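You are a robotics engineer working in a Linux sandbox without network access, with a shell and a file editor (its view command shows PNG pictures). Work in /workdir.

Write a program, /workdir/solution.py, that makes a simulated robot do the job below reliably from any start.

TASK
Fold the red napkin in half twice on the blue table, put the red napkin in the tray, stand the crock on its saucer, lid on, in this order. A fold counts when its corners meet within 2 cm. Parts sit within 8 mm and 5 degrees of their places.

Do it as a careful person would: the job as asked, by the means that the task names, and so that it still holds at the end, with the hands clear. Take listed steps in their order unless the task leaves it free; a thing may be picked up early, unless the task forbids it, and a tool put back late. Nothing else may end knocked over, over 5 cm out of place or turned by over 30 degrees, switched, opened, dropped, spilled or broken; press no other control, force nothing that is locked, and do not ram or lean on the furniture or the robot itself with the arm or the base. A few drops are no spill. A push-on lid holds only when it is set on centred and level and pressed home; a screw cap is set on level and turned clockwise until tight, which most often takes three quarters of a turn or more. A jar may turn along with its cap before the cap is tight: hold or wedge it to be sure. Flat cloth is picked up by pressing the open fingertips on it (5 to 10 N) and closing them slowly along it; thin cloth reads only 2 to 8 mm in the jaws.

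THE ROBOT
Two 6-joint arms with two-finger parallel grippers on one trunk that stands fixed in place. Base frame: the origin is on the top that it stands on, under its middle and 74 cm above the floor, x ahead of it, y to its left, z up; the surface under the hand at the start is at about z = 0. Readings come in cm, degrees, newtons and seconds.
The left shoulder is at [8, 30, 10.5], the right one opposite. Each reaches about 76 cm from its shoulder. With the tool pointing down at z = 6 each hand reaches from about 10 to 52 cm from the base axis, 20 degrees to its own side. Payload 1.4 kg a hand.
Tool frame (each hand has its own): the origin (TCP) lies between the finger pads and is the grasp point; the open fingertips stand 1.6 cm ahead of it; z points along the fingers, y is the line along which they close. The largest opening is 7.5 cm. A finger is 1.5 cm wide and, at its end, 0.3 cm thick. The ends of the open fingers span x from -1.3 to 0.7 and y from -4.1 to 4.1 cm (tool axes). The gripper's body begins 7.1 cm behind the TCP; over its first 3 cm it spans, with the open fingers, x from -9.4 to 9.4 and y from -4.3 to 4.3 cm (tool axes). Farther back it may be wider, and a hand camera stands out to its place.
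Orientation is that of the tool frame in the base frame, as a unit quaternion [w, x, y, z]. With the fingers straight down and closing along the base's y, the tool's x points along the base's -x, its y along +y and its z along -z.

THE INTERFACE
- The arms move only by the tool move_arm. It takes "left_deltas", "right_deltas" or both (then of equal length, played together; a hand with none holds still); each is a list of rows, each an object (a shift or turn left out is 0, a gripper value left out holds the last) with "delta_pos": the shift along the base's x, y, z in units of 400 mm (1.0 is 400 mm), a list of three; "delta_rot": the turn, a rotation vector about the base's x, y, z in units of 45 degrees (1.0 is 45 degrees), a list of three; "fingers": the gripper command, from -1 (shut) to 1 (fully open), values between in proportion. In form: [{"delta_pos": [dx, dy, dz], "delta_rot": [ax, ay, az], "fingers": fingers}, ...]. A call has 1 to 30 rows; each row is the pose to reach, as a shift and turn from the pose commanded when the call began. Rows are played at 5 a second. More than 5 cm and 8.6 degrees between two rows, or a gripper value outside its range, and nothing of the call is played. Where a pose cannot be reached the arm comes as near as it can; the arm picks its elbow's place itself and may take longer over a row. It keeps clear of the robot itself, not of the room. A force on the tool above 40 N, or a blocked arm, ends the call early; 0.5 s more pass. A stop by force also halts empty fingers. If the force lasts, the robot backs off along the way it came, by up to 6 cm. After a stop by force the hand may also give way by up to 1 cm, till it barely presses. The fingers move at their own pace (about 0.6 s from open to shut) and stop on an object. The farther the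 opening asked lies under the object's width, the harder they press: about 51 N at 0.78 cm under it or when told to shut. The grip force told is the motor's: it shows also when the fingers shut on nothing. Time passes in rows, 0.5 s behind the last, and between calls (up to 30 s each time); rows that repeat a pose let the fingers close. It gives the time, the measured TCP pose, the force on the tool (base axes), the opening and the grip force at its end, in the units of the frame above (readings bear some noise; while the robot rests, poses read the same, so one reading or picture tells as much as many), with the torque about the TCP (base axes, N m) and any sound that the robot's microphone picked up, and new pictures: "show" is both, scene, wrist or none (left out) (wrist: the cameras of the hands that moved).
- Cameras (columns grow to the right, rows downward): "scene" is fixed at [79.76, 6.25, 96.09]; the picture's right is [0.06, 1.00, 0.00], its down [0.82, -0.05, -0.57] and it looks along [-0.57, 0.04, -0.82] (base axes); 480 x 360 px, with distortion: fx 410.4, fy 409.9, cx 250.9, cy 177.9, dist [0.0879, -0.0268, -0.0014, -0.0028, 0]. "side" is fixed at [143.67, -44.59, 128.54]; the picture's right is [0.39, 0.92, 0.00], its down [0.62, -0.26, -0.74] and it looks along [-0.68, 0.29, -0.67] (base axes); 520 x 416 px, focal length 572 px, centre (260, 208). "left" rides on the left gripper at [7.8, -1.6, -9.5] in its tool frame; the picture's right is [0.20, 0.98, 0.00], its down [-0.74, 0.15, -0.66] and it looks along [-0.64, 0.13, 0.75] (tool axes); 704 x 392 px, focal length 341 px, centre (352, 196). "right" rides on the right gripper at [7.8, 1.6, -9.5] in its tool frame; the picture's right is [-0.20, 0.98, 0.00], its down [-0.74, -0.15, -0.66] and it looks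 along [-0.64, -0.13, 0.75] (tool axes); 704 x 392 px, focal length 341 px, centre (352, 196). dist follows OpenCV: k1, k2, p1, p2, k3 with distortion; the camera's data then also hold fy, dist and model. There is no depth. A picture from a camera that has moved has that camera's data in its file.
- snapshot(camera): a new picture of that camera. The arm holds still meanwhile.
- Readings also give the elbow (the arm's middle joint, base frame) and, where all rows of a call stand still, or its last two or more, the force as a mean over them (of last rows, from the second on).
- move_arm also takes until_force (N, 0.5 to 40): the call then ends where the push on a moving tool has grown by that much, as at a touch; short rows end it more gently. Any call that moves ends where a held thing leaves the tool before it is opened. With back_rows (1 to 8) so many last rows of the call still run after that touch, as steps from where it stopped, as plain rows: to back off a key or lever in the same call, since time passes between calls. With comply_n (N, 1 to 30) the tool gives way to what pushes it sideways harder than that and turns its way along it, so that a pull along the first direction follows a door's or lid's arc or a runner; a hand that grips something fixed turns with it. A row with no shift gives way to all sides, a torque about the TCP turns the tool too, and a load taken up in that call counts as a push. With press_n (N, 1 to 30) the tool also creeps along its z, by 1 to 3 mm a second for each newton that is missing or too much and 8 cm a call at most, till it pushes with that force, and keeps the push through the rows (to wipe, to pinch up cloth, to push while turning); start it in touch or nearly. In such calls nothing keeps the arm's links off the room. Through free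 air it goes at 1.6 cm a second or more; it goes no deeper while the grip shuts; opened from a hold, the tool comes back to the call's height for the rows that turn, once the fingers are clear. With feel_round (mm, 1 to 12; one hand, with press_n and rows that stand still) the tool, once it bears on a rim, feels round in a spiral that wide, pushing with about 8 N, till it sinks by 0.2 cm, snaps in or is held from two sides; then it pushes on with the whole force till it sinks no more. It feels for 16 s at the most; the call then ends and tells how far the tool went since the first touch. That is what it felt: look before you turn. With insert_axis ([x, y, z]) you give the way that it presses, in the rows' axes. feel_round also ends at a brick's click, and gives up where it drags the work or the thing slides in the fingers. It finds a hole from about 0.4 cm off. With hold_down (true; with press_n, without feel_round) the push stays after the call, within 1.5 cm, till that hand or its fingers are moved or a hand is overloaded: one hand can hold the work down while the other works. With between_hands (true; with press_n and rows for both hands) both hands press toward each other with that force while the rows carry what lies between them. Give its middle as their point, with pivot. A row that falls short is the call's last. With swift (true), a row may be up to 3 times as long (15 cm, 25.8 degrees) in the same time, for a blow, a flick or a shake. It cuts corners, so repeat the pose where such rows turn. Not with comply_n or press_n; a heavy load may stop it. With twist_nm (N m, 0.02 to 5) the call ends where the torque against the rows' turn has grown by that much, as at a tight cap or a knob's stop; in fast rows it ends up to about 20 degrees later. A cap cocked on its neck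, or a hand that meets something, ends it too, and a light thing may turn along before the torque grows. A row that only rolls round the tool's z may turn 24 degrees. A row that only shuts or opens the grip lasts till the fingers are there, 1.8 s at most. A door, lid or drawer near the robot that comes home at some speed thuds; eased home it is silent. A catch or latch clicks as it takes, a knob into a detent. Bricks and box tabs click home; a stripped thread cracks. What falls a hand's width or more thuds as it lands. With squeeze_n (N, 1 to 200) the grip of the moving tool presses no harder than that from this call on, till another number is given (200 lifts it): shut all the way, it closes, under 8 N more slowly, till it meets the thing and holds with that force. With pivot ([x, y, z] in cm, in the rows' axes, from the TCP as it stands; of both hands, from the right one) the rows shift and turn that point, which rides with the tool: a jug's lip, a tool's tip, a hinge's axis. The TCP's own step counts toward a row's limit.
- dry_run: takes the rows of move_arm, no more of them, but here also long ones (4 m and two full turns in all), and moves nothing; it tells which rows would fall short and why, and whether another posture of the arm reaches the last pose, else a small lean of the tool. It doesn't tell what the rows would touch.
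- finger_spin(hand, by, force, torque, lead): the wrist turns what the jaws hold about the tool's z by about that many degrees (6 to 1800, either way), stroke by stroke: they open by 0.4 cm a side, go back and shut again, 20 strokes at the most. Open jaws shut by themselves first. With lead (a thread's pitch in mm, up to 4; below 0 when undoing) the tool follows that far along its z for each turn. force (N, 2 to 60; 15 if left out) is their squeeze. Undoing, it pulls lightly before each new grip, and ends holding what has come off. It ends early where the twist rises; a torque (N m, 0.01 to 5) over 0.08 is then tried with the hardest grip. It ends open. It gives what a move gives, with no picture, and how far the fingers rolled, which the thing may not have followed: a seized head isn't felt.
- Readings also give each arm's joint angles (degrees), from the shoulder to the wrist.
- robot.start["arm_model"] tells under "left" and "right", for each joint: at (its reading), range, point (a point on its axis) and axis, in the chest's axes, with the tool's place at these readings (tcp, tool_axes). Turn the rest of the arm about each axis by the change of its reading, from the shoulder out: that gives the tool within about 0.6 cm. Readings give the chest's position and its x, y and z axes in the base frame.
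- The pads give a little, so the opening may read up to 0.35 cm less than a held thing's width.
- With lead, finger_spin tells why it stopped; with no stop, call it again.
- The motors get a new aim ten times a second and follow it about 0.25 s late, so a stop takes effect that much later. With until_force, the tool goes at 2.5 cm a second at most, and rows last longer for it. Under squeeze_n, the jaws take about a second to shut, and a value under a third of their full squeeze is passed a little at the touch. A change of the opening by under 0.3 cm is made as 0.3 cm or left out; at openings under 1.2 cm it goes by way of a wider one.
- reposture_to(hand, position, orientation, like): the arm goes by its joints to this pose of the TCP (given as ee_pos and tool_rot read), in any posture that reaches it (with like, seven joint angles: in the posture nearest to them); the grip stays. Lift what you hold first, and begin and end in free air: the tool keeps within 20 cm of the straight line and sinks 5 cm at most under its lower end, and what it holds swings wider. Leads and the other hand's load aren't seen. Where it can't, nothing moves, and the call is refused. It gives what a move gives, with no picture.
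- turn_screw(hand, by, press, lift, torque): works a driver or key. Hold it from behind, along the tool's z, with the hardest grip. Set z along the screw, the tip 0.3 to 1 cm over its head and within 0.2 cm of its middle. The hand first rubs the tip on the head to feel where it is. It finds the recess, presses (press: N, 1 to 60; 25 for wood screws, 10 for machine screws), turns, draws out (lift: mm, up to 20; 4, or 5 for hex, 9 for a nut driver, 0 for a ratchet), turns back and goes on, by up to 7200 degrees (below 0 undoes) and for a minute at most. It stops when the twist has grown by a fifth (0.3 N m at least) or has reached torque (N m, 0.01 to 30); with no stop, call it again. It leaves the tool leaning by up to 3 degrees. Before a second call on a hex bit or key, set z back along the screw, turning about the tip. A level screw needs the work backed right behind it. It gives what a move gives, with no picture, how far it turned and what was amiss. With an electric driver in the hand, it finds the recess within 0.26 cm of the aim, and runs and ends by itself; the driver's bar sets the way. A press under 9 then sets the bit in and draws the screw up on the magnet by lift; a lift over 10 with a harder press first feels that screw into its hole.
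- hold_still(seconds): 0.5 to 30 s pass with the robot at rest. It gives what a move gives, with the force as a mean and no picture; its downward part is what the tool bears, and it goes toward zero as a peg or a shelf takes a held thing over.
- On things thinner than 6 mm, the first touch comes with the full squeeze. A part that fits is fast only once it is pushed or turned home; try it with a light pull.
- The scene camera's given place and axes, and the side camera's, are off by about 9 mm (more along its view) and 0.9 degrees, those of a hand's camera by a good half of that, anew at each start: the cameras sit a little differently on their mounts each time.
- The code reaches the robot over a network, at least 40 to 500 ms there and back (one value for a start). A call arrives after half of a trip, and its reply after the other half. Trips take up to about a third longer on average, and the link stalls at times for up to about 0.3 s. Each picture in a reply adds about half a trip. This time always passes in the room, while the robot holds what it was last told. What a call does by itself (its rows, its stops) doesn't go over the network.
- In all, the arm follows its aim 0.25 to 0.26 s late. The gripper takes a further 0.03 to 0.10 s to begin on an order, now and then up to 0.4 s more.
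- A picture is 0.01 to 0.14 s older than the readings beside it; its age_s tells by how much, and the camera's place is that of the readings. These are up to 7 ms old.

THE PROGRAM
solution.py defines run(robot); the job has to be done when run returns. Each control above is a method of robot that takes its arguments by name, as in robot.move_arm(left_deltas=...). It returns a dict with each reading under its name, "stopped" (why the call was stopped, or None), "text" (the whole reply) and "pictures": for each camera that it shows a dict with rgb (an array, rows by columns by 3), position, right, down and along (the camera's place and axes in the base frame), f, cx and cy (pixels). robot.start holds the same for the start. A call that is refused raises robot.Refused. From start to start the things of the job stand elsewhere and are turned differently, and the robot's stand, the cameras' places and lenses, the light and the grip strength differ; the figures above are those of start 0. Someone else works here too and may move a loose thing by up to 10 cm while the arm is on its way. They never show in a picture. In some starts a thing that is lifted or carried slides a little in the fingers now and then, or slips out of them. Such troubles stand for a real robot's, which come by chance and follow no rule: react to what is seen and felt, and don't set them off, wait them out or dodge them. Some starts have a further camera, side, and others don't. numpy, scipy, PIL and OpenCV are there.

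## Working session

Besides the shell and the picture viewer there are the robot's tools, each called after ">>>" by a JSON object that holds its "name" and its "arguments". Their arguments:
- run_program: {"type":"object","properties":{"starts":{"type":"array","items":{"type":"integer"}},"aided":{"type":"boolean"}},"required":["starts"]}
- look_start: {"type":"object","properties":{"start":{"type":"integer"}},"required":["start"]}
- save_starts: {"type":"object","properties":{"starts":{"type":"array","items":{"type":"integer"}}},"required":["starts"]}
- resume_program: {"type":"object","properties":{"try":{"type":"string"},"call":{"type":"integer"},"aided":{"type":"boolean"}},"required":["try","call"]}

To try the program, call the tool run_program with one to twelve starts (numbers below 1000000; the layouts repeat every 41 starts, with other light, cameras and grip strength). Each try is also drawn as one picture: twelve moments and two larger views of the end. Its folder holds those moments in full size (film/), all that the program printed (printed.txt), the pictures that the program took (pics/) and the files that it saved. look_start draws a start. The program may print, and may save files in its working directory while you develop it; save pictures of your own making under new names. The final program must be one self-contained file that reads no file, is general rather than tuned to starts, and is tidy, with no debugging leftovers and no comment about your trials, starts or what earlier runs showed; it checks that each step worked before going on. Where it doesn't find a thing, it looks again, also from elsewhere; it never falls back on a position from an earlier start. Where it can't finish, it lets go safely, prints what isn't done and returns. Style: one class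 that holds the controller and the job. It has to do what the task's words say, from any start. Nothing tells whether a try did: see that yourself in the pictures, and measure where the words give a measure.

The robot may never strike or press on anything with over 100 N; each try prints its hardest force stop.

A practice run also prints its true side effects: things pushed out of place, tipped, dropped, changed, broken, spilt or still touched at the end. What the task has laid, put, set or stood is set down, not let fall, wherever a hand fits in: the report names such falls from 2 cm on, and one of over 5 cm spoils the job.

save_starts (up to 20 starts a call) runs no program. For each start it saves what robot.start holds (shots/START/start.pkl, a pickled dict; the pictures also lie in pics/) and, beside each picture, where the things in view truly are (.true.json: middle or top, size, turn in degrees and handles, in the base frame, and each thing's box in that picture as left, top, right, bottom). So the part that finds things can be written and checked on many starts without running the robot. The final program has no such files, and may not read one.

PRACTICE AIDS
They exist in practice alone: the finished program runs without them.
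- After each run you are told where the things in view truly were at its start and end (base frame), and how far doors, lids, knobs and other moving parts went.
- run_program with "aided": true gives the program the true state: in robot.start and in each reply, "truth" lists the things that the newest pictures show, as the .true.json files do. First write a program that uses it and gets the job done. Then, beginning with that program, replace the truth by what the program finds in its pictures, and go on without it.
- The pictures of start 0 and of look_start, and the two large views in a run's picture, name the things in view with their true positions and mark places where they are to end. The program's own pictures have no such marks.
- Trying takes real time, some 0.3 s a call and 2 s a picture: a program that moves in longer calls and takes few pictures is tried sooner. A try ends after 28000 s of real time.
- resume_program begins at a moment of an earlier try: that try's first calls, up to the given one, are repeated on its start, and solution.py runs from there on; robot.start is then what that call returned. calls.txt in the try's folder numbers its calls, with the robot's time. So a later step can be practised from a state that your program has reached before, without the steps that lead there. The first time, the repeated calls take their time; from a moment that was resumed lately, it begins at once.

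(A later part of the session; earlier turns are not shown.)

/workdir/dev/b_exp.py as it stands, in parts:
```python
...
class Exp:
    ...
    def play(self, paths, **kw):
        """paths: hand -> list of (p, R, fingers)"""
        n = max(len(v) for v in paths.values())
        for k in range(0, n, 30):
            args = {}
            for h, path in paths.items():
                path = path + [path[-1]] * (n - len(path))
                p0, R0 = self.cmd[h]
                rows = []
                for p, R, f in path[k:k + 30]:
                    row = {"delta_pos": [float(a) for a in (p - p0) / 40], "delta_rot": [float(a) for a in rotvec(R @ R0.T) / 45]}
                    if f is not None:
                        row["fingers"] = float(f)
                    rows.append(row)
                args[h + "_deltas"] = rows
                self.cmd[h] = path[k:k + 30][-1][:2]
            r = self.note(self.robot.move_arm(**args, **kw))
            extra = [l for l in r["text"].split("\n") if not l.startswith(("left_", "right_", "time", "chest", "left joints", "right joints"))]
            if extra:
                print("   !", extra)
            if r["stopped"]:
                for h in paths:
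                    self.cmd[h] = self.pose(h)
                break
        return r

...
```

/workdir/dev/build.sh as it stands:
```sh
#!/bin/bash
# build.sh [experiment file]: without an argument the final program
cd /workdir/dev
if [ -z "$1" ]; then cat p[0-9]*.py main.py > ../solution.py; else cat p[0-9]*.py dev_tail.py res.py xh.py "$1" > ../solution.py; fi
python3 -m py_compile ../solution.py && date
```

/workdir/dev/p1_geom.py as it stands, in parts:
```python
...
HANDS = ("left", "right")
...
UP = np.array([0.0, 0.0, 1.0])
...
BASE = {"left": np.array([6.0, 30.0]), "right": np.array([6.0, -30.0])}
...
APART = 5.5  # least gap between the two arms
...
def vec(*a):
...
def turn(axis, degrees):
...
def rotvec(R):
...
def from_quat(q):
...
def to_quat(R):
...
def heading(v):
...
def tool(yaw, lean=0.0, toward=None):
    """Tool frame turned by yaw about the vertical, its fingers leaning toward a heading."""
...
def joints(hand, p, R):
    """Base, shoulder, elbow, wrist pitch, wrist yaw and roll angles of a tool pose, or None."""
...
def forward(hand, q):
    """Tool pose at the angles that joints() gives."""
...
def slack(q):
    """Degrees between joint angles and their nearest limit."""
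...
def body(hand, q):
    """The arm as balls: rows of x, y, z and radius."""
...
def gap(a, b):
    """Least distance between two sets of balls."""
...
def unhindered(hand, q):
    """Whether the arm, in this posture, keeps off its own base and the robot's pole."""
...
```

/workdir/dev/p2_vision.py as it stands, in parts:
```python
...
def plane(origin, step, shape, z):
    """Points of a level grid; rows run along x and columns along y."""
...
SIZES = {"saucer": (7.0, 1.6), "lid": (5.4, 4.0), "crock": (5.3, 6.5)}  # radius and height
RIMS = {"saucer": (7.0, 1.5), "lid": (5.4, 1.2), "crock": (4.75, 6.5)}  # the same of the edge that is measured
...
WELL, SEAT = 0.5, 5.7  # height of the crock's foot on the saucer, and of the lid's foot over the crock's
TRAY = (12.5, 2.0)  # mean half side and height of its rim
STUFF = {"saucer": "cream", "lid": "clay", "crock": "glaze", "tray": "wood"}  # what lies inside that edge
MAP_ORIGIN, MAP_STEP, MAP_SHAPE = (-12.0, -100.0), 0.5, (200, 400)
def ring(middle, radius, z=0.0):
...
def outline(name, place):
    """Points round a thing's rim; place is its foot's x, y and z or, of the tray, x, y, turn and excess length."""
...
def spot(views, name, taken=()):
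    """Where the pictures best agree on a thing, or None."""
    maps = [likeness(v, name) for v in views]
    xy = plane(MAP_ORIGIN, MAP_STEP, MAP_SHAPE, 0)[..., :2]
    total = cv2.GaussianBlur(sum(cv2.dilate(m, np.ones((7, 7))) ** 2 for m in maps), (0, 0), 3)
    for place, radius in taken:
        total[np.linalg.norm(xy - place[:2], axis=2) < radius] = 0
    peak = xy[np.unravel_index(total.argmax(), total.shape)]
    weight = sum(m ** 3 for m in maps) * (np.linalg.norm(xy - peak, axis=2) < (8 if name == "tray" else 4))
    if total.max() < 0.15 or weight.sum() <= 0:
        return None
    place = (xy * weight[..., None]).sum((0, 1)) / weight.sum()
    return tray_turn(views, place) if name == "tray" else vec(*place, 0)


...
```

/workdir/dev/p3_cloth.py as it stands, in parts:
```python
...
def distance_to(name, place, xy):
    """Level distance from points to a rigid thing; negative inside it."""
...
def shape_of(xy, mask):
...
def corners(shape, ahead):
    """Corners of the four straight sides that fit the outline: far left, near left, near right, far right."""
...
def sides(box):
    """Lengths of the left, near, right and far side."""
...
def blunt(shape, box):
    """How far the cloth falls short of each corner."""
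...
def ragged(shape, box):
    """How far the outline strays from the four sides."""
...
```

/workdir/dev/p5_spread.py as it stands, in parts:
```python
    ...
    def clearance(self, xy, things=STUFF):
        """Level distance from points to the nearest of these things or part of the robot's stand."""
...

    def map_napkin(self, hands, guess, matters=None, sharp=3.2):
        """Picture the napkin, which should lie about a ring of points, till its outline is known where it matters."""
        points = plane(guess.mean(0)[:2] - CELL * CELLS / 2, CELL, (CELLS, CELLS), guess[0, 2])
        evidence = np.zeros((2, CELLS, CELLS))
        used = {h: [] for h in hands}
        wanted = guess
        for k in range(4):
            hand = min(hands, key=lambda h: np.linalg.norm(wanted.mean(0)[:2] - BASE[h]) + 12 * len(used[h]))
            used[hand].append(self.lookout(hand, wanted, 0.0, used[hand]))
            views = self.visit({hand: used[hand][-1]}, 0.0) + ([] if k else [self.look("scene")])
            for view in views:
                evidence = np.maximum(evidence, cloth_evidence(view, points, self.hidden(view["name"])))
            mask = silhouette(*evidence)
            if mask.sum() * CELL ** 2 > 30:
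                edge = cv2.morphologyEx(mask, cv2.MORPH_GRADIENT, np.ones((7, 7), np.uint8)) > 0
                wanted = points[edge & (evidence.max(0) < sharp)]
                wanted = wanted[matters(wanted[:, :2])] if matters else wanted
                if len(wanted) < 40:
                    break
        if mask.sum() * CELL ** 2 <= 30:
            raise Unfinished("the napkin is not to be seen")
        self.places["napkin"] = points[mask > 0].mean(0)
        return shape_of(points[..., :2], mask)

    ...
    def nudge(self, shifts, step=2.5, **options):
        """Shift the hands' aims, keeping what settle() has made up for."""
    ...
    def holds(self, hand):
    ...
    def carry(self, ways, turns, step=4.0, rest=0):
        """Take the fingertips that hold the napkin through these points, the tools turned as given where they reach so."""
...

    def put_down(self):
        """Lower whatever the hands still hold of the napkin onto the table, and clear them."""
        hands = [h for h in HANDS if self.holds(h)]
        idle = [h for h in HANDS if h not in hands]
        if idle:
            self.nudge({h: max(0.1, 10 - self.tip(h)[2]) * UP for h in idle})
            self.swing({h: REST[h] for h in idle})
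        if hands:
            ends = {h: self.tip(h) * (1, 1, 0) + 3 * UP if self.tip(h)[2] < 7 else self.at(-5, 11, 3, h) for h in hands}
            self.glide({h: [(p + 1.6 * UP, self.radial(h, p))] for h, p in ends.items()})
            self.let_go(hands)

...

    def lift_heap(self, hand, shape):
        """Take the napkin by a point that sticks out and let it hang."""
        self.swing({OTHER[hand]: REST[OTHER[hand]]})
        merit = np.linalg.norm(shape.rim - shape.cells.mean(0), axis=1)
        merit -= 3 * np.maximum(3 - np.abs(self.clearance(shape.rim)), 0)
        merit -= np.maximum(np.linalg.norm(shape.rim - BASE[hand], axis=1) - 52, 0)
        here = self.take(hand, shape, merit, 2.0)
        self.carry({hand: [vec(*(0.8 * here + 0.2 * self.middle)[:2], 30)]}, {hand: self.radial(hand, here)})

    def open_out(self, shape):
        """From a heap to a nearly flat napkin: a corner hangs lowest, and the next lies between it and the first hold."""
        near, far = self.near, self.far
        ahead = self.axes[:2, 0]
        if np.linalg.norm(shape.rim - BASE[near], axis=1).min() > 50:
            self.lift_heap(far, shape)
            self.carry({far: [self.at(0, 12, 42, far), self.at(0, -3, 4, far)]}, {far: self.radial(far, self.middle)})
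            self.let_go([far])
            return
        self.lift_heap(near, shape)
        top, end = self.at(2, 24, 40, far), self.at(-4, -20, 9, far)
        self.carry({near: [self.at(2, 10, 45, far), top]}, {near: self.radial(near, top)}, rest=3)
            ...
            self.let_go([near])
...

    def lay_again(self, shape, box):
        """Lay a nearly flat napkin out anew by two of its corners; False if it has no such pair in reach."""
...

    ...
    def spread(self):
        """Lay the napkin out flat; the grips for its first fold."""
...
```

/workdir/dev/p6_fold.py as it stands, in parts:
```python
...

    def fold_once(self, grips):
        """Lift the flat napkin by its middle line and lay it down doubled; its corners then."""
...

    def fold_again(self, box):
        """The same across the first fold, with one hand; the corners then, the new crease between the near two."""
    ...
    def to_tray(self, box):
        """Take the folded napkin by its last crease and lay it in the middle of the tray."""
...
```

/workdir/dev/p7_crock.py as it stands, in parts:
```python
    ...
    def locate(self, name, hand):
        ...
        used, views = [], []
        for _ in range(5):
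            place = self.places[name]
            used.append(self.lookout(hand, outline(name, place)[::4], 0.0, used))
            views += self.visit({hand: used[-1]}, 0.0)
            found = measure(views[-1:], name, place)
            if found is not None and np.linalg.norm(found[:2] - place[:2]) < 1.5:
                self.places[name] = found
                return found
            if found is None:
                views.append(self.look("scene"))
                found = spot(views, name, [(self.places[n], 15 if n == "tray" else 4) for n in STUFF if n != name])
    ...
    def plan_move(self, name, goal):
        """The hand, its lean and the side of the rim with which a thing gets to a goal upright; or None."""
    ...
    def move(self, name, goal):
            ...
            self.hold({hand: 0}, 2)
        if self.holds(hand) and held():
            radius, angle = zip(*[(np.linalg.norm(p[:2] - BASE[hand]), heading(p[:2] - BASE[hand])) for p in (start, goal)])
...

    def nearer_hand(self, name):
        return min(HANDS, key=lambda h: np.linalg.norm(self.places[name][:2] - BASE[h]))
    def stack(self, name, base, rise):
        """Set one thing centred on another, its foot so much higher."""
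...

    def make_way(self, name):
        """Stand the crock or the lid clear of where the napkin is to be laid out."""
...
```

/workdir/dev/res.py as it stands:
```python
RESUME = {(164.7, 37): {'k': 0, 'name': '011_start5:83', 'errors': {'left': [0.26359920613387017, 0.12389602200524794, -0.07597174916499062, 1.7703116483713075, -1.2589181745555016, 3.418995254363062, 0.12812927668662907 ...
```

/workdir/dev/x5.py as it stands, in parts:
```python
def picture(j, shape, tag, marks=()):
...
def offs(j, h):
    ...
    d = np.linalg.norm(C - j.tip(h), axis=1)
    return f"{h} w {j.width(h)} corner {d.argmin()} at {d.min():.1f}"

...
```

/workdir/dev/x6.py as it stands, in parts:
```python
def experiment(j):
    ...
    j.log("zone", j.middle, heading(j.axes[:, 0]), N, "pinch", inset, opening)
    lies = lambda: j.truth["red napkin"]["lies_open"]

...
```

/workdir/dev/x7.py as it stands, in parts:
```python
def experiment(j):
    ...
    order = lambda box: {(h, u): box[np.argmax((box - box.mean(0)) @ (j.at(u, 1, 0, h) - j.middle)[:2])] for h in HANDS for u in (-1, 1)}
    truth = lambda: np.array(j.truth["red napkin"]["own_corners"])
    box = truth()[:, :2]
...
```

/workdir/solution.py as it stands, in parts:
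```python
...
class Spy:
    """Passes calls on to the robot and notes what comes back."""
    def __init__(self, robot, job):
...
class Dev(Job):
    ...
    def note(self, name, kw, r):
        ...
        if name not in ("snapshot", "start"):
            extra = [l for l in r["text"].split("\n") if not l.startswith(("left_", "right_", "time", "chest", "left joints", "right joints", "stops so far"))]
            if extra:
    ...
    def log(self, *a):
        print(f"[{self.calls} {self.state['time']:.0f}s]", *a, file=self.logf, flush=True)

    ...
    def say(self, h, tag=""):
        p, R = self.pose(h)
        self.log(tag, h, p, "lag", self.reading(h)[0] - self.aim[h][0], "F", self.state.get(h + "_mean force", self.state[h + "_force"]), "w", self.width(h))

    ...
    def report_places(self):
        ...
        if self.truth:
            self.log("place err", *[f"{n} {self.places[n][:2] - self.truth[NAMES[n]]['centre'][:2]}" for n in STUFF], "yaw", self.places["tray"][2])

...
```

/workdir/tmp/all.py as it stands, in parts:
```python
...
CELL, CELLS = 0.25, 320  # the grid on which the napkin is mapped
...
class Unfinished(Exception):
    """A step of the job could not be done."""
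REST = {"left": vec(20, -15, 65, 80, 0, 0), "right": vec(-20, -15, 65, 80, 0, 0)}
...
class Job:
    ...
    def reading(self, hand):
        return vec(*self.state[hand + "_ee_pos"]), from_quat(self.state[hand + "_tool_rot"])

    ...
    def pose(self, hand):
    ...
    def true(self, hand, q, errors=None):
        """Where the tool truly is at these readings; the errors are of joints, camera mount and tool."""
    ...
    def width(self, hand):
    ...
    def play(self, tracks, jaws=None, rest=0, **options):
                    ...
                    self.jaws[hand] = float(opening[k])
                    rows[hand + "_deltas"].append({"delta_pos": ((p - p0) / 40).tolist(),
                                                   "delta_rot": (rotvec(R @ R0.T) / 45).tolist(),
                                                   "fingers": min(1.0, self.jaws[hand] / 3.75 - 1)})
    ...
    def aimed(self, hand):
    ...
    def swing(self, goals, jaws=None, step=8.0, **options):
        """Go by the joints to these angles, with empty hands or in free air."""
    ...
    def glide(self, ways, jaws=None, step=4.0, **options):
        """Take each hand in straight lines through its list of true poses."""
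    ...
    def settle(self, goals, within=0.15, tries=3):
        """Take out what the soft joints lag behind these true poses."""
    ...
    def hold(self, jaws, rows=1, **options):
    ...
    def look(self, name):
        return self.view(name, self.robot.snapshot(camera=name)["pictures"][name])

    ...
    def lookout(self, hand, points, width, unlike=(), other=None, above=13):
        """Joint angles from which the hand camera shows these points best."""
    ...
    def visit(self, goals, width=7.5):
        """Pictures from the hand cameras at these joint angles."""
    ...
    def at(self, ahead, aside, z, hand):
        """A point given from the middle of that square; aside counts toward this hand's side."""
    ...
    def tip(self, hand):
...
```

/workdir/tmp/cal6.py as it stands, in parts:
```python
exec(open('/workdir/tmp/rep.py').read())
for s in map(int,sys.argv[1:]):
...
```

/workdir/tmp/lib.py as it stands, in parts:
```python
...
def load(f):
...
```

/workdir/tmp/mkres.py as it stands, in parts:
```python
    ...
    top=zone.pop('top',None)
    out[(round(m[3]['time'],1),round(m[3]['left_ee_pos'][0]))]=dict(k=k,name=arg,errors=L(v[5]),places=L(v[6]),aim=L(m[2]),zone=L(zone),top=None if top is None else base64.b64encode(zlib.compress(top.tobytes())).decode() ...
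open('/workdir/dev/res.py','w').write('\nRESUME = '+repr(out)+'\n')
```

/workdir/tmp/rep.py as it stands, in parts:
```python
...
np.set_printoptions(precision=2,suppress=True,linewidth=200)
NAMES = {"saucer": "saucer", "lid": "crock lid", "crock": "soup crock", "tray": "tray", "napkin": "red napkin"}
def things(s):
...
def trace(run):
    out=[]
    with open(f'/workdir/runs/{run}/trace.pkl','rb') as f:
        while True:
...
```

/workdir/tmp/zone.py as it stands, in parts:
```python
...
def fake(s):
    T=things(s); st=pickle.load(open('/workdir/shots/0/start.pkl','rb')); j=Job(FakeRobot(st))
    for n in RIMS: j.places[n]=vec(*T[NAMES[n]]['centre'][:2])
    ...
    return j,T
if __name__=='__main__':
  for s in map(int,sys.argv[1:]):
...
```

```bash
cd /workdir; python3 - <<'EOF'
p='dev/p7_crock.py'; s=open(p).read()
a=s.index("        if self.holds(hand) and held():"); b=s.index("    def nearer_hand")
s=s[:a]+'''        placed = False
        if self.holds(hand) and held():
            way = self.way_over(name, hand, start, goal)
            self.glide({hand: [pose(way[0])]}, step=1.5)
            self.settle({hand: pose(way[0])}, within=0.4, tries=2)
            sag = self.true(hand, self.aimed(hand))[0][2] - self.pose(hand)[0][2]
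            if held() and self.glide({hand: [pose(p + sag * UP) for p in way[1:]]}, step=2.2) and held():
                self.set_down(name, hand, pose, goal, way[-1][2])
                self.places[name], placed = np.array(goal), True
        self.hold({hand: opening})
        self.nudge({hand: 8 * UP})
        return placed

    def way_over(self, name, hand, start, goal):
        """A way round the arm's base from above one place to above another, just high enough to pass the other things."""
        polar = [(np.linalg.norm(p[:2] - BASE[hand]), heading(p[:2] - BASE[hand])) for p in (start, goal)]
        count = 2 + int(np.linalg.norm(goal[:2] - start[:2]) / 2.5)
        way = np.array([vec(*BASE[hand], 0) + r * turn(UP, a)[:, 0] for r, a in np.linspace(*polar, count)])
        for other in STUFF:
            if other != name:
                top = self.places[other][2] + SIZES[other][1] if other in SIZES else TRAY[1]
                passing = distance_to(other, self.places[other], way[:, :2]) < SIZES[name][0] + 3.5
                way[:, 2] = np.maximum(way[:, 2], top * passing)
        return way + 1.8 * UP

    def set_down(self, name, hand, pose, goal, height):
        """From above the goal: see how the thing sits in the fingers, centre it and lower it till it stands."""
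        over = goal + 1.6 * UP
        self.nudge({hand: (over[2] - height) * UP}, step=1.0)
        self.settle({hand: pose(over)})
        seen = measure([self.look(hand)], name, over + self.pose(hand)[0] - pose(over)[0])
        if seen is not None and np.linalg.norm(seen - over) < 2.5:
            self.settle({hand: (self.pose(hand)[0] + (over - seen) * (1, 1, 0), pose(over)[1])}, within=0.1)
        self.nudge({hand: -2.5 * UP}, step=0.4, rest=1)

'''+s[b:]
s=s.replace('''        for _ in range(5):
            hand = self.nearer_hand(base)
            under = self.locate(base, hand)
            self.locate(name, self.nearer_hand(name))
            if self.move(name, under + rise * UP):
                if np.linalg.norm((self.locate(name, hand) - under)[:2]) < 0.45:
                    return
''','''        for _ in range(5):
            if np.linalg.norm((self.places[name] - self.places[base])[:2]) > 5:
                self.locate(base, self.nearer_hand(base))
                self.locate(name, self.nearer_hand(name))
            if self.move(name, self.places[base] + rise * UP):
                if np.linalg.norm((self.locate(name, self.nearer_hand(base)) - self.places[base])[:2]) < 0.45:
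                    return
            else:
                self.locate(name, self.nearer_hand(name))
''')
open(p,'w').write(s)
EOF
cat > dev/p8_job.py <<'EOF'

    # ------------------------------------------------------------ the job

    def prepare(self):
        self.survey()
        for name in self.plan_zone():
            self.make_way(name)

    def napkin(self, attempts=7):
        """Fold the napkin twice and put it in the tray; from the beginning again if a check fails."""
        for left in reversed(range(attempts)):
            try:
                return self.to_tray(self.fold_again(self.fold_once(self.spread())))
            except Unfinished:
                self.put_down()
                if not left:
                    raise

    def do(self):
        steps = [("finding the things", self.prepare),
                 ("folding the napkin and putting it in the tray", self.napkin),
                 ("standing the crock on its saucer", lambda: self.stack("crock", "saucer", WELL)),
                 ("putting the lid on", lambda: self.stack("lid", "crock", SEAT))]
        try:
            while steps:
                steps[0][1]()
                steps.pop(0)
        except (Unfinished, self.robot.Refused) as trouble:
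            print(f"Stopped: {trouble}. Not done: {'; '.join(name for name, _ in steps)}.")
            self.put_down()
        self.swing(REST)
EOF
cat > dev/main.py <<'EOF'


def run(robot):
    Job(robot).do()
EOF
cat > dev/dev_tail.py <<'EOF'


import pickle, time, traceback, os
np.set_printoptions(precision=2, suppress=True, linewidth=200)
NAMES = {"saucer": "saucer", "lid": "crock lid", "crock": "soup crock", "tray": "tray", "napkin": "red napkin"}


class Spy:
    """Passes calls on to the robot and notes what comes back."""
    def __init__(self, robot, job):
        self._r, self._j, self.start, self.Refused = robot, job, robot.start, robot.Refused

    def __getattr__(self, name):
        def call(**kw):
            r = getattr(self._r, name)(**kw)
            self._j.note(name, kw, r)
            return r
        return call


def brief(x):
    if isinstance(x, np.ndarray):
        return str(np.round(x, 1).tolist()) if x.size < 10 else "..."
    if isinstance(x, dict):
        return "{" + " ".join(f"{k[0]}:{brief(v)}" for k, v in x.items()) + "}"
    if isinstance(x, Shape):
        return f"shape{x.area:.0f}"
    if isinstance(x, (tuple, list)):
        return "(" + " ".join(brief(v) for v in x if not (isinstance(v, np.ndarray) and v.shape == (3, 3))) + ")"
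    if isinstance(x, float):
        return f"{x:.2f}"
    return "" if callable(x) else str(x)


class Dev(Job):
    def __init__(self, robot):
        self.truth, self.calls, self.shots, self.t0, self.depth = {}, 0, 0, time.time(), 0
        self.logf = open("log.txt", "w")
        self.trace = open("trace.pkl", "wb")
        super().__init__(Spy(robot, self))
        self.calls = -1
        self.note("start", {}, robot.start)

    def note(self, name, kw, r):
        self.calls += 1
        for t in r.get("truth") or []:
            old = self.truth.get(t["name"])
            if old and t["name"] in ("saucer", "crock lid", "soup crock", "tray") and np.linalg.norm(np.subtract(old["centre"], t["centre"])) > 0.25:
                self.log("   moved", t["name"], old["centre"], t["centre"], "tilt", t["tilt"])
            self.truth[t["name"]] = t
        if name not in ("snapshot", "start"):
            extra = [l[:150] for l in r["text"].split("\n") if not l.startswith(("left_", "right_", "time", "chest", "left joints", "right joints", "stops so far"))]
            if extra:
                self.log("   !", name, extra)
            if "left_ee_pos" in r:
                pickle.dump(("move", self.calls, {h: self.aimed(h) for h in HANDS}, {k: v for k, v in r.items() if k not in ("pictures", "text")}), self.trace)

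    def log(self, *a):
        print(f"[{self.calls} {self.state['time']:.0f}s]" + " " * self.depth, *a, file=self.logf, flush=True)

    def view(self, name, picture):
        v = super().view(name, picture)
        pickle.dump(("view", self.calls, name, {k: x for k, x in picture.items() if k != "rgb"}, {k: x for k, x in self.state.items() if k not in ("pictures", "text")},
                     {k: x.copy() for k, x in self.errors.items()}, {k: None if x is None else np.array(x) for k, x in self.places.items()}, dict(self.truth)), self.trace)
        self.trace.flush()
        v["call"] = self.calls
        return v

    def say(self, h, tag=""):
        p, R = self.pose(h)
        self.log(tag, h, p, "lag", self.reading(h)[0] - self.aim[h][0], "F", self.state.get(h + "_mean force", self.state[h + "_force"]), "w", self.width(h))

    def nap(self, tag=""):
        t = self.truth.get("red napkin")
        if t:
            C = np.array(t["own_corners"])
            d = lambda a, b: round(float(np.linalg.norm(C[a] - C[b])), 1)
            self.log("   nap", tag, t["own_corners"], t["lies_open"], t["top_z"], "sides", d(0, 1), d(2, 3), "|", d(1, 2), d(3, 0), "diag", d(0, 2), d(1, 3))
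            return C

    def report_places(self):
        self.log("errors", self.errors["left"], self.errors["right"])
        if self.truth:
            self.log("place err", *[f"{n} {self.places[n][:2] - self.truth[NAMES[n]]['centre'][:2]}" for n in STUFF], "yaw", self.places["tray"][2])

    def survey(self):
        super().survey()
        self.report_places()

    def plan_zone(self):
        r = super().plan_zone()
        self.log("zone", self.middle, heading(self.axes[:, 0]), self.near, r)
        pickle.dump(("zone", self.calls, dict(middle=self.middle, axes=self.axes, near=self.near, far=self.far, top=self.top)), self.trace)
        return r

    def map_napkin(self, hands, guess, matters=None, **kw):
        shape = super().map_napkin(hands, guess, matters, **kw)
        box = corners(shape, self.axes[:, 0])
        self.log(f"map area {shape.area:.0f}", "box", brief(box), "sides", sides(box), "blunt", blunt(shape, box), f"ragged {ragged(shape, box):.2f}")
        self.nap()
        pickle.dump(("shape", self.calls, tuple(shape), self.truth.get("red napkin")), self.trace)
        return shape

    def pinch(self, grips, opening, *a, **kw):
        spots = super().pinch(grips, opening, *a, **kw)
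        for h in grips:
            R = grips[h][1]
            self.log("pinch", h, brief(grips[h][0]), "at", spots[h], "op", opening, "y", brief(R[:, 1]), "z", brief(R[:, 2]), "w", self.width(h), offs(self, h))
        return spots

    def let_go(self, hands, *a):
        self.log("let_go", {h: brief(self.tip(h)) for h in hands}); self.nap("held")
        return super().let_go(hands, *a)

    def locate(self, name, hand):
        p = super().locate(name, hand)
        t = self.truth.get(NAMES[name])
        self.log("locate", name, hand, p, *(["err", p[:2] - t["centre"][:2], "foot", t["foot_top_z"], "tilt", t["tilt"]] if t else []))
        return p

    def set_down(self, name, hand, *a):
        self.look(hand)
        super().set_down(name, hand, *a)
        self.say(hand, "down")
        t = self.truth.get(NAMES[name])
        if t:
            self.log("down", t["centre"], t["foot_top_z"], t["tilt"])


def traced(name):
    inner = getattr(Dev, name)

    def call(self, *a, **kw):
        self.log(">", name, *map(brief, a))
        self.depth += 1
        try:
            r = inner(self, *a, **kw)
        except Unfinished as e:
            self.log("X", name, e)
            raise
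        finally:
            self.depth -= 1
        if r is not None:
            self.log("<", name, brief(r))
        return r
    setattr(Dev, name, call)


for _n in ("spread", "open_out", "lay_again", "lay_out", "fold_once", "fold_again", "to_tray", "put_down", "stack", "move", "make_way"):
    traced(_n)


def offs(j, h):
    if "red napkin" not in j.truth:
        return ""
    d = np.linalg.norm(np.array(j.truth["red napkin"]["own_corners"]) - j.tip(h), axis=1)
    return f"corner {d.argmin()} at {d.min():.1f}"


def run(robot):
    job = Dev(robot)
    try:
        experiment(job)
    except Exception:
        job.log(traceback.format_exc())
        print("EXC")
    job.log("real", round(time.time() - job.t0))
EOF
cat > dev/xh.py <<'EOF'


def resume(j):
    import base64, zlib
    key = min(RESUME, key=lambda k: abs(k[0] - j.state["time"]) + abs(k[1] - j.state["left_ee_pos"][0]))
    d = RESUME[key]
    j.errors = {k: np.array(v) for k, v in d["errors"].items()}
    j.places = {k: None if v is None else np.array(v) for k, v in d["places"].items()}
    j.aim = {h: forward(h, np.array(q)) for h, q in d["aim"].items()}
    j.jaws = {h: 0.0 if j.width(h) < 1.2 else j.width(h) for h in HANDS}
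    for k, v in d["zone"].items():
        setattr(j, k, np.array(v) if isinstance(v, list) else v)
    if d["top"]:
        j.top = np.frombuffer(zlib.decompress(base64.b64decode(d["top"])), np.uint8).reshape(MAP_SHAPE).copy()
    j.log("resume", d["name"], d["k"])
    return d["k"]
EOF
cat > tmp/mock.py <<'EOF'
"""Kinematic dry run of the whole job on the layouts' true places."""
exec(open('/workdir/tmp/rep.py').read())
import traceback, time
def fake_places(j,s):
    T=things(s)
    for n in RIMS: j.places[n]=vec(*T[NAMES[n]]['centre'][:2],0)
    j.places['tray']=vec(*T['tray']['centre'][:2],T['tray']['yaw'],-0.5)
    j.places['napkin']=vec(*T['red napkin']['centre'][:2],0)
    t=[v for k,v in T.items() if 'table' in k][0]; xy=plane(MAP_ORIGIN,MAP_STEP,MAP_SHAPE,0)[...,:2]
    c=t.get('centre') or t.get('top'); loc=np.abs((xy-c[:2])@turn(UP,t['yaw'])[:2,:2]); j.top=((loc[...,0]<69)&(loc[...,1]<36.5)).astype(np.uint8)
class MockRobot:
    class Refused(Exception): pass
    def __init__(s):
        st=pickle.load(open('/workdir/shots/0/start.pkl','rb')); s.start={k:v for k,v in st.items() if k!='pictures'}; s.st=dict(s.start); s.notes=[]; s.stage=''; s.t=0; s.thick=0.2
    def move_arm(s,swift=False,**kw):
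        st=dict(s.st,stopped=None,text=''); n=0; tracks={}
        for h in HANDS:
            p0,R0=vec(*s.st[h+'_ee_pos']),from_quat(s.st[h+'_tool_rot']); rows=kw.get(h+'_deltas'); tracks[h]=[joints(h,p0,R0)]
            if not rows: continue
            pp,RR=p0,R0; n=len(rows); tracks[h]=[]
            for r in rows:
                p=p0+40*vec(*r['delta_pos']); R=Rotation.from_rotvec(45*vec(*r['delta_rot']),degrees=True).as_matrix()@R0
                k=3 if swift else 1
                if np.linalg.norm(p-pp)>5*k or np.linalg.norm(rotvec(R@RR.T))>8.6*k: s.notes.append((s.stage,'ROW',h,np.linalg.norm(p-pp).round(1),np.linalg.norm(rotvec(R@RR.T)).round(1)))
                assert -1<=r['fingers']<=1
                pp,RR=p,R; q=joints(h,p,R); tracks[h].append(q)
                if slack(q)<-1: s.notes.append((s.stage,'limit',h,np.round(q).tolist()))
                if not unhindered(h,q): s.notes.append((s.stage,'self',h))
            st[h+'_ee_pos']=p.tolist(); st[h+'_tool_rot']=to_quat(R); w=(r['fingers']+1)*3.75
            st[h+'_width']=w if w>0 else (s.st[h+'_width'] if s.st[h+'_width']<0.1 or s.st[h+'_width']==s.thick else (s.thick if p[2]<3 or s.thick>0.3 and p[2]<12 else 0))
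        g=min(gap(body('left',tracks['left'][min(i,len(tracks['left'])-1)]),body('right',tracks['right'][min(i,len(tracks['right'])-1)])) for i in range(n))
        if g<APART-1: s.notes.append((s.stage,'gap',round(g,1)))
        s.t+=0.2*n+0.9; s.st=st; return st
def poly(P):
    P=np.array(P)[:,:2]; pts=plane(P.mean(0)-40,CELL,(CELLS,CELLS),0)[...,:2]; m=np.zeros((CELLS,CELLS),np.uint8)
    cv2.fillPoly(m,[np.round((P-pts[0,0])/CELL).astype(np.int32)[:,::-1]],1); return shape_of(pts,m)
class Mock(Job):
    def look(s,name): return None
    def survey(s): s.swing(REST)
    def locate(s,name,hand):
        s.visit({hand:s.lookout(hand,outline(name,s.places[name])[::4],0.0)},0.0); return s.places[name]
    def rect(s,c,a,b,R=None):
        R=s.axes if R is None else R
        return [c+R@vec(u*a/2,v*b/2,0) for u,v in ((1,1),(-1,1),(-1,-1),(1,-1))]
    def map_napkin(s,hands,guess,matters=None,sharp=0):
        hand=min(hands,key=lambda h: np.linalg.norm(guess.mean(0)[:2]-BASE[h])); s.visit({hand:s.lookout(hand,guess,0.0)},0.0)
        F=s.far; k=s.script.pop(0)
        if k=='heap':
            if np.linalg.norm(s.places['napkin'][:2]-BASE[s.near])>57: s.script.insert(0,'heap'); P=ring(s.places['napkin'],8); s.places['napkin']=s.middle; return poly(P)
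            return poly(ring(s.places['napkin'],8)*1+np.random.default_rng(0).normal(0,.3,(48,3)))
        if k=='drag': return poly([s.at(-4,-20,0,F),s.at(6,0,0,F),s.at(1,10,0,F),s.at(-8,0,0,F)])
        if k=='tri': return poly([s.at(-13,-18,0,F),s.at(8,0,0,F),s.at(-13,18,0,F)])
        if k=='near': return poly(s.rect(s.at(1,0,0,F),28,31))
        if k=='flat': return poly(s.rect(s.middle,31,31))
        if k=='half': return poly(s.rect(s.middle,15.4,31))
        if k=='quarter': return poly(s.rect(s.middle,15.4,15.4))
        if k=='tray': return poly(s.rect(vec(*s.places['tray'][:2],0),15.4,15.4,turn(UP,s.places['tray'][2])))
    def stretch(s,middle,turns,span):
        span=38 if s.script[0]=='tri' else 28
        s.carry({h:[middle+s.axes[:,1]*side*(span+2)/2] for h,side in zip(HANDS,(1,-1))},turns); return span
    def move(s,name,goal):
        s.robot.thick={'crock':0.45,'lid':2.2}[name]; s.robot.notes.append((name,s.plan_move(name,goal)))
        r=super().move(name,goal); s.robot.thick=0.2; return r
    def trail(s,ends,way):
        super().trail(ends,way)
    def let_go(s,hands,opening=4.0):
        if opening==3.0: s.robot.notes.append((s.robot.stage,'slant',[round(math.degrees(math.acos(min(1,-s.pose(h)[1][2,2])))) for h in hands]))
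        super().let_go(hands,opening)
def staged(name):
    inner=getattr(Mock,name)
    def call(s,*a,**k):
        old,s.robot.stage=s.robot.stage,name
        r=inner(s,*a,**k); s.robot.stage=old; return r
    setattr(Mock,name,call)
for n in ('spread','open_out','lay_again','lay_out','fold_once','fold_again','to_tray','stack','make_way','map_napkin','locate','lift_heap','take'): staged(n)
measure=lambda views,name,place: np.array(place)
if __name__=='__main__':
  for s in map(int,sys.argv[1:]):
    r=MockRobot(); j=Mock(r); t0=time.time()
    try: fake_places(j,s)
    except Exception as e: print(s,'no shot'); continue
    j.script=['heap','drag','tri','near','near','flat','half','quarter','tray']; err=''
    try:
        j.prepare()
        sq=np.array([j.at(u,v,0,'left')[:2] for u in np.linspace(-15.6,15.6,17) for v in np.linspace(-15.6,15.6,17)]); room=j.clearance(sq).min()
        j.to_tray(j.fold_again(j.fold_once(j.spread()))); j.stack('crock','saucer',WELL); j.stack('lid','crock',SEAT); j.swing(REST)
    except Unfinished as e: err='UNFINISHED '+r.stage+' '+str(e)+' '+' < '.join(f.name for f in traceback.extract_tb(e.__traceback__)[::-1] if f.name!='call')
    notes=[]
    for n in r.notes:
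        if n[:2] not in [m[:2] for m in notes]: notes.append(n)
    print(s,j.middle[:2],round(heading(j.axes[:,0])),j.near[0],f'room {room:.1f} t {r.t:.0f} cpu {time.time()-t0:.0f}',err,' '.join(' '.join(map(str,n)).replace("'",'')+';' for n in notes),flush=True)
EOF
dev/build.sh && python3 tmp/mock.py 0 5 6
```

```text
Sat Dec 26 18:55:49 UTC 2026
0 [37.5 11.5] 0 l room 3.7 t 248 cpu 3  fold_once slant [29, 29]; fold_again slant [30]; to_tray slant [29]; crock (right, 0, -1); lid (right, 5, -1);
5 [37.  13.5] 0 l room 4.1 t 244 cpu 3  fold_once slant [29, 29]; fold_again slant [30]; to_tray slant [29]; crock (right, 5, -1); lid (right, 10, -1);
6 [30.5 35.5] -20 l room 0.0 t 44 cpu 4 UNFINISHED lay_out a place is out of reach command < carry < through < lay_out < open_out < spread < <module> 
```

```bash
cd /workdir; (python3 tmp/mock.py $(seq 0 2 40) > tmp/ma.txt 2>&1 &  python3 tmp/mock.py $(seq 1 2 39) > tmp/mb.txt 2>&1; wait); sort -n tmp/ma.txt tmp/mb.txt | sed 's/fold_once slant \[[23][0-9], [23][0-9]\];//; s/fold_again slant \[[23][0-9]\];//; s/to_tray slant \[[23][0-9]\];//' | cut -c1-260
```

```text
0 [37.5 11.5] 0 l room 3.7 t 248 cpu 3     crock (right, 0, -1); lid (right, 5, -1);
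1 [ 32.5 -29. ] 10 r room 3.8 t 47 cpu 2 UNFINISHED lay_out a place is out of reach command < carry < through < lay_out < open_out < spread < <module> 
2 [32.5 12. ] 0 l room 3.8 t 240 cpu 3     crock (right, 0, -1); lid (right, 5, -1);
3 [33.   9.5] 0 l room 2.9 t 245 cpu 3     crock (right, 0, -1); lid (right, 5, -1);
4 [34. 10.] 0 l room 1.9 t 202 cpu 3 UNFINISHED stack the crock cannot be reached move < move < stack < <module>    crock None;
5 [37.  13.5] 0 l room 4.1 t 244 cpu 3     crock (right, 5, -1); lid (right, 10, -1);
6 [30.5 35.5] -20 l room 0.0 t 44 cpu 4 UNFINISHED lay_out a place is out of reach command < carry < through < lay_out < open_out < spread < <module> 
7 [38.5 16.5] 0 l room 0.9 t 226 cpu 3 UNFINISHED stack the lid cannot be reached move < move < stack < <module>    crock (right, 10, -1); lid None;
8 no shot
9 [37.5  0. ] 0 l room 4.0 t 219 cpu 3 UNFINISHED stack the lid cannot be reached move < move < stack < <module>    crock (right, 5, -1); lid None;
10 [ 32.5 -21. ] 0 r room 3.4 t 137 cpu 2 UNFINISHED fold_once a place is out of reach command < glide < let_go < let_go < trail < trail < fold_once < <module> 
11 [38.  0.] 0 l room 3.5 t 242 cpu 3     crock (right, 0, -1); lid (right, 10, -1);
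12 [38.5 12. ] 0 l room 0.1 t 226 cpu 3 UNFINISHED stack the lid cannot be reached move < move < stack < <module>    crock (right, 5, -1); lid None;
13 [38.5 13.5] 0 l room 2.8 t 250 cpu 3     crock (right, 5, -1); lid (left, 35, 1);
14 [30.5 28. ] -5 l room 3.6 t 71 cpu 4 UNFINISHED lay_out a place is out of reach command < carry < through < lay_out < open_out < spread < <module> lid (left, 0, 1);
15 [33.5  9. ] 0 l room 2.9 t 197 cpu 3 UNFINISHED stack the crock cannot be reached move < move < stack < <module>    crock None;
16 [32. -1.] 0 r room 3.2 t 220 cpu 3 UNFINISHED stack the lid cannot be reached move < move < stack < <module>    crock (right, 0, -1); lid None;
17 [ 32.5 -15.5] 0 r room 3.9 t 219 cpu 5 UNFINISHED to_tray the folded napkin is out of reach to_tray < <module> crock (right, 5, -1);  
18 [ 35.  -18.5] 0 r room 0.6 t 174 cpu 4 UNFINISHED to_tray the folded napkin is out of reach to_tray < <module>  
19 [30.  16.5] 0 l room 0.9 t 77 cpu 3 UNFINISHED open_out a place is out of reach command < glide < let_go < let_go < open_out < spread < <module> 
20 [29.5 29.5] -5 l room 1.8 t 44 cpu 1 UNFINISHED lay_out a place is out of reach command < carry < through < lay_out < open_out < spread < <module> 
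21 [32.  1.] 0 l room 1.2 t 219 cpu 3 UNFINISHED stack the lid cannot be reached move < move < stack < <module>    crock (right, 0, -1); lid None;
22 [33.  9.] 0 l room 3.3 t 223 cpu 3 UNFINISHED stack the lid cannot be reached move < move < stack < <module>    crock (right, 0, -1); lid None;
23 no shot
24 [ 31.  -23.5] 5 r room 3.5 t 85 cpu 2 UNFINISHED open_out a place is out of reach command < glide < let_go < let_go < open_out < spread < <module> 
25 [29.  7.] 0 l room 2.2 t 41 cpu 1 UNFINISHED lay_out a place is out of reach command < carry < through < lay_out < open_out < spread < <module> 
26 [37.   3.5] 0 l room 3.8 t 218 cpu 3 UNFINISHED stack the lid cannot be reached move < move < stack < <module>    crock (right, 0, -1); lid None;
27 no shot
28 [35.5  1. ] 0 l room 4.0 t 218 cpu 3 UNFINISHED stack the lid cannot be reached move < move < stack < <module>    crock (right, 5, -1); lid None;
29 [33.5 -9. ] 0 r room 2.8 t 227 cpu 3 UNFINISHED stack the crock cannot be reached move < move < stack < <module>    crock None;
30 [36.5  0. ] 0 l room 4.0 t 216 cpu 3 UNFINISHED stack the lid cannot be reached move < move < stack < <module>    crock (right, 5, -1); lid None;
31 [ 32.5 -29. ] 10 r room 3.7 t 47 cpu 1 UNFINISHED lay_out a place is out of reach command < carry < through < lay_out < open_out < spread < <module> 
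32 no shot
33 [34. 10.] 0 l room 2.4 t 204 cpu 3 UNFINISHED stack the crock cannot be reached move < move < stack < <module>    crock None;
34 [39.5 -4.5] 0 r room 1.9 t 220 cpu 3 UNFINISHED stack the lid cannot be reached move < move < stack < <module>    crock (right, 0, -1); lid None;
35 [ 31.5 -22.5] 5 r room 3.6 t 135 cpu 2 UNFINISHED fold_once a place is out of reach command < carry < trail < trail < fold_once < <module> 
36 [33.5  9. ] 0 l room 3.1 t 222 cpu 3 UNFINISHED stack the lid cannot be reached move < move < stack < <module>    crock (right, 0, -1); lid None;
37 [36.5 18. ] -5 l room 3.4 t 250 cpu 3     crock (right, 10, -1); lid (right, 15, -1);
38 [28.  31.5] -5 l room 0.5 t 45 cpu 4 UNFINISHED lay_out a place is out of reach command < carry < through < lay_out < open_out < spread < <module> 
39 [39.  5.] 0 l room 2.3 t 217 cpu 3 UNFINISHED stack the lid cannot be reached move < move < stack < <module>    crock (right, 5, -1); lid None;
40 no shot
```

```bash
cd /workdir; cat > tmp/t.py <<'EOF'
import sys
sys.argv=['x']
exec(open('/workdir/tmp/mock.py').read().split("if __name__")[0])
for s in range(41):
    try: T=things(s); c={n:vec(*T[NAMES[n]]['centre'][:2]) for n in NAMES}
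    except Exception: continue
    print(s,*[f"{n[:3]} {c[n].round().astype(int).tolist()} r{np.linalg.norm(c[n]-BASE['right']):.0f}" for n in ('crock','lid','saucer')],'tray',c['tray'].round().astype(int).tolist(),f"l{np.linalg.norm(c['tray']-BASE['left']):.0f}",T['tray']['yaw'],'nap',c['napkin'].round().astype(int).tolist())
# reach table: for each r, z (TCP), the feasible leans at roll 0
for z in (1,3,6,9,12,15,20,26,34):
    row=[]
    for r in (12,15,18,21,25,30,40,45,50,55,60,65):
        ok=[l for l in range(-40,100,5) if (q:=joints('left',vec(6+r,30,z),tool(0,l))) is not None and slack(q)>2 and unhindered('left',q)]
        row.append(f"{r}:{ok[0]}..{ok[-1]}" if ok else f"{r}:-")
    print(z,*row)
EOF
python3 tmp/t.py
```

```text
0 cro [28, -36] r22 lid [15, -10] r22 sau [39, -16] r35 tray [38, 45] l35 90.0 nap [38, 9]
1 cro [24, -77] r51 lid [11, -50] r21 sau [40, -73] r55 tray [38, 5] l41 90.0 nap [28, -28]
2 cro [31, -34] r25 lid [14, -12] r19 sau [38, -16] r35 tray [33, 45] l31 90.0 nap [27, 14]
3 cro [23, -40] r20 lid [20, -15] r21 sau [41, -21] r36 tray [33, 40] l29 90.0 nap [27, 7]
4 cro [19, -35] r14 lid [16, -12] r20 sau [38, -37] r32 tray [33, 40] l29 90.0 nap [29, 12]
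5 cro [25, -24] r20 lid [16, -10] r23 sau [46, -22] r41 tray [38, 50] l38 90.0 nap [26, 16]
6 cro [18, -1] r31 lid [17, 18] r49 sau [43, 3] r49 tray [33, 70] l48 90.0 nap [22, 37]
7 cro [29, -29] r23 lid [17, -14] r20 sau [43, -7] r43 tray [38, 45] l35 90.0 nap [35, 15]
8 cro [31, -78] r55 lid [11, -55] r25 sau [41, -59] r45 tray [38, 5] l41 90.0 nap [23, -28]
9 cro [22, -44] r22 lid [12, -11] r20 sau [45, -31] r39 tray [38, 35] l32 90.0 nap [29, 6]
10 cro [37, -65] r47 lid [10, -54] r24 sau [37, -47] r35 tray [33, 10] l34 90.0 nap [25, -19]
11 cro [24, -36] r19 lid [14, -6] r25 sau [44, -29] r38 tray [38, 35] l32 90.0 nap [35, 3]
12 cro [36, -37] r31 lid [12, -11] r20 sau [40, -11] r39 tray [38, 40] l34 90.0 nap [33, 10]
13 cro [23, -19] r20 lid [14, 5] r36 sau [43, -12] r41 tray [38, 50] l38 90.0 nap [33, 18]
14 cro [13, -2] r28 lid [24, 20] r53 sau [37, -10] r36 tray [33, 70] l48 90.0 nap [26, 37]
15 cro [18, -37] r14 lid [14, -14] r18 sau [36, -39] r32 tray [33, 40] l29 90.0 nap [30, 5]
16 cro [16, -44] r17 lid [21, -25] r16 sau [42, -27] r36 tray [33, 30] l27 90.0 nap [29, -2]
17 cro [21, -9] r25 lid [17, 10] r41 sau [39, 11] r53 tray [33, 70] l48 90.0 nap [23, 38]
18 cro [6, -66] r36 lid [15, -50] r22 sau [36, -42] r32 tray [33, 10] l34 90.0 nap [30, -19]
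19 cro [21, -34] r15 lid [8, -13] r17 sau [32, -7] r34 tray [28, 45] l27 90.0 nap [17, 13]
20 cro [6, 13] r43 lid [29, 6] r43 sau [15, -6] r25 tray [66, 40] l61 45.0 nap [41, 23]
21 cro [14, -44] r16 lid [21, -21] r17 sau [39, -33] r33 tray [33, 30] l27 90.0 nap [20, -5]
22 cro [36, -36] r31 lid [13, -14] r17 sau [41, -18] r37 tray [33, 40] l29 90.0 nap [24, 9]
23 cro [22, -31] r16 lid [15, -10] r22 sau [40, -25] r35 tray [33, 40] l29 90.0 nap [18, 7]
24 cro [19, -73] r45 lid [12, -48] r19 sau [42, -55] r44 tray [33, 10] l34 90.0 nap [32, -28]
25 cro [28, -39] r24 lid [8, -15] r16 sau [34, -18] r31 tray [28, 45] l27 90.0 nap [26, 11]
26 cro [21, -43] r20 lid [14, -17] r15 sau [40, -39] r35 tray [38, 35] l32 90.0 nap [34, 1]
27 cro [18, -39] r15 lid [13, -12] r19 sau [42, -25] r36 tray [33, 40] l29 90.0 nap [22, 7]
28 cro [22, -36] r17 lid [10, -13] r18 sau [46, -26] r40 tray [38, 35] l32 90.0 nap [33, 2]
29 cro [10, -10] r20 lid [19, 15] r47 sau [39, 18] r58 tray [33, 70] l48 90.0 nap [22, 38]
30 cro [29, -38] r24 lid [12, -14] r17 sau [45, -42] r41 tray [38, 35] l32 90.0 nap [33, 3]
31 cro [17, -72] r43 lid [11, -48] r19 sau [39, -54] r41 tray [38, 5] l41 90.0 nap [37, -33]
32 cro [17, -11] r22 lid [15, 16] r47 sau [42, 5] r50 tray [38, 65] l47 90.0 nap [28, 31]
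33 cro [18, -41] r16 lid [20, -14] r22 sau [43, -15] r40 tray [33, 40] l29 90.0 nap [28, -1]
34 cro [11, -47] r18 lid [16, -19] r15 sau [37, -37] r32 tray [38, 25] l32 90.0 nap [37, -7]
35 cro [21, -68] r41 lid [12, -48] r19 sau [42, -48] r41 tray [33, 10] l34 90.0 nap [28, -20]
36 cro [29, -45] r27 lid [13, -13] r18 sau [40, -18] r36 tray [33, 40] l29 90.0 nap [28, 13]
37 cro [31, -34] r26 lid [24, -6] r30 sau [48, -19] r43 tray [38, 50] l38 90.0 nap [30, 21]
38 cro [37, -12] r36 lid [17, 1] r33 sau [40, 7] r50 tray [33, 70] l48 90.0 nap [27, 31]
39 cro [30, -40] r26 lid [16, -12] r21 sau [47, -25] r42 tray [38, 35] l32 90.0 nap [38, 2]
1 12:-40..-25 15:-40..-15 18:-40..-5 21:-40..10 25:-35..50 30:-25..55 40:-10..80 45:0..80 50:10..85 55:25..90 60:35..95 65:45..95
3 12:-30..-20 15:-40..-10 18:-40..0 21:-35..10 25:-30..45 30:-20..60 40:-5..80 45:0..85 50:15..85 55:25..90 60:35..95 65:45..95
6 12:- 15:-40..0 18:-35..5 21:-30..15 25:-25..40 30:-15..65 40:-5..85 45:5..85 50:15..90 55:25..95 60:40..95 65:50..95
9 12:- 15:-25..10 18:-25..15 21:-20..25 25:-15..40 30:-10..55 40:0..90 45:10..90 50:20..95 55:30..95 60:40..95 65:50..95
12 12:- 15:-15..15 18:-15..20 21:-10..30 25:-10..40 30:-5..55 40:5..95 45:10..95 50:20..95 55:35..95 60:45..95 65:55..95
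15 12:- 15:0..15 18:0..20 21:0..30 25:0..40 30:0..50 40:10..95 45:15..95 50:25..95 55:35..95 60:45..95 65:55..95
20 12:- 15:20..20 18:15..25 21:10..30 25:10..40 30:10..55 40:20..95 45:25..95 50:35..95 55:45..95 60:55..95 65:65..95
26 12:- 15:- 18:30..35 21:30..40 25:25..45 30:25..60 40:30..95 45:35..95 50:45..95 55:50..95 60:60..95 65:70..95
34 12:- 15:- 18:- 21:45..50 25:40..60 30:40..70 40:45..95 45:50..95 50:60..95 55:65..95 60:75..95 65:85..95
```

```bash
cd /workdir; python3 - <<'EOF'
p='tmp/mock.py'; s=open(p).read()
s=s.replace('''    def look(s,name): return None''','''    def look(s,name): return None
    def command(s,hand,p,R):
        try: return super().command(hand,p,R)
        except Unfinished:
            raise Unfinished(f"reach {hand} {p} r {np.linalg.norm(p[:2]-BASE[hand]):.0f} az {heading(p[:2]-BASE[hand]):.0f} y {R[:,1]} z {R[:,2]}")''')
open(p,'w').write(s)
EOF
python3 tmp/mock.py 1 6 10 14 19 20 24 25 31 35 38 | cut -c1-250;  python3 - <<'EOF'
import sys
sys.argv=['x']
exec(open('/workdir/tmp/mock.py').read().split("if __name__")[0])
r=MockRobot(); j=Mock(r)
try: fake_places(j,8)
except Exception: traceback.print_exc()
EOF
```

```text
1 [ 32.5 -29. ] 10 r room 3.8 t 47 cpu 2 UNFINISHED lay_out reach left [ 16.37 -12.4    5.  ] r 44 az -76 y [ 0.92  0.38 -0.  ] z [ 0.1  -0.24 -0.97] command < carry < through < lay_out < open_out < spread < <module> 
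6 [30.5 35.5] -20 l room 0.0 t 44 cpu 4 UNFINISHED lay_out reach right [11.73 21.95  5.  ] r 52 az 84 y [-0.96  0.27 -0.  ] z [ 0.07  0.25 -0.97] command < carry < through < lay_out < open_out < spread < <module> 
10 [ 32.5 -21. ] 0 r room 3.4 t 137 cpu 2 UNFINISHED fold_once reach left [23.98 -7.42  5.83] r 42 az -64 y [ 0.87 -0.01  0.49] z [ 0.49  0.01 -0.87] command < glide < let_go < let_go < trail < trail < fold_once < <module> fold_once slant [30, 29];
14 [30.5 28. ] -5 l room 3.6 t 71 cpu 4 UNFINISHED lay_out reach right [15.88 10.06  5.  ] r 41 az 76 y [-0.92  0.38 -0.  ] z [ 0.1   0.24 -0.97] command < carry < through < lay_out < open_out < spread < <module> lid (left, 0, 1);
19 [30.  16.5] 0 l room 0.9 t 77 cpu 4 UNFINISHED open_out reach left [18.94 30.81  9.25] r 13 az 4 y [-0.03  1.   -0.02] z [-0.35 -0.03 -0.94] command < glide < let_go < let_go < open_out < spread < <module> 
20 [29.5 29.5] -5 l room 1.8 t 44 cpu 2 UNFINISHED lay_out reach right [14.88 11.56  5.  ] r 42 az 78 y [-0.94  0.35 -0.  ] z [ 0.09  0.24 -0.97] command < carry < through < lay_out < open_out < spread < <module> 
24 [ 31.  -23.5] 5 r room 3.5 t 85 cpu 2 UNFINISHED open_out reach left [16.22 -9.3   7.55] r 41 az -75 y [0.9  0.43 0.  ] z [ 0.11 -0.22 -0.97] command < glide < let_go < let_go < open_out < spread < <module> 
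25 [29.  7.] 0 l room 2.2 t 41 cpu 2 UNFINISHED lay_out reach left [16.   26.15  5.  ] r 11 az -21 y [ 0.45  0.89 -0.  ] z [ 0.23 -0.12 -0.97] command < carry < through < lay_out < open_out < spread < <module> 
31 [ 32.5 -29. ] 10 r room 3.7 t 47 cpu 2 UNFINISHED lay_out reach left [ 16.37 -12.4    5.  ] r 44 az -76 y [ 0.92  0.38 -0.  ] z [ 0.1  -0.24 -0.97] command < carry < through < lay_out < open_out < spread < <module> 
35 [ 31.5 -22.5] 5 r room 3.6 t 135 cpu 2 UNFINISHED fold_once reach left [24.34 -9.5   2.9 ] r 44 az -65 y [0.86 0.08 0.5 ] z [ 0.5   0.04 -0.87] command < carry < trail < trail < fold_once < <module> 
38 [28.  31.5] -5 l room 0.5 t 45 cpu 4 UNFINISHED lay_out reach right [13.38 13.56  5.  ] r 44 az 80 y [-0.95  0.31 -0.  ] z [ 0.08  0.25 -0.97] command < carry < through < lay_out < open_out < spread < <module> Traceback (most recent call last):
  File "<stdin>", line 5, in <module>
  File "<string>", line 9, in fake_places
IndexError: list index out of range
```

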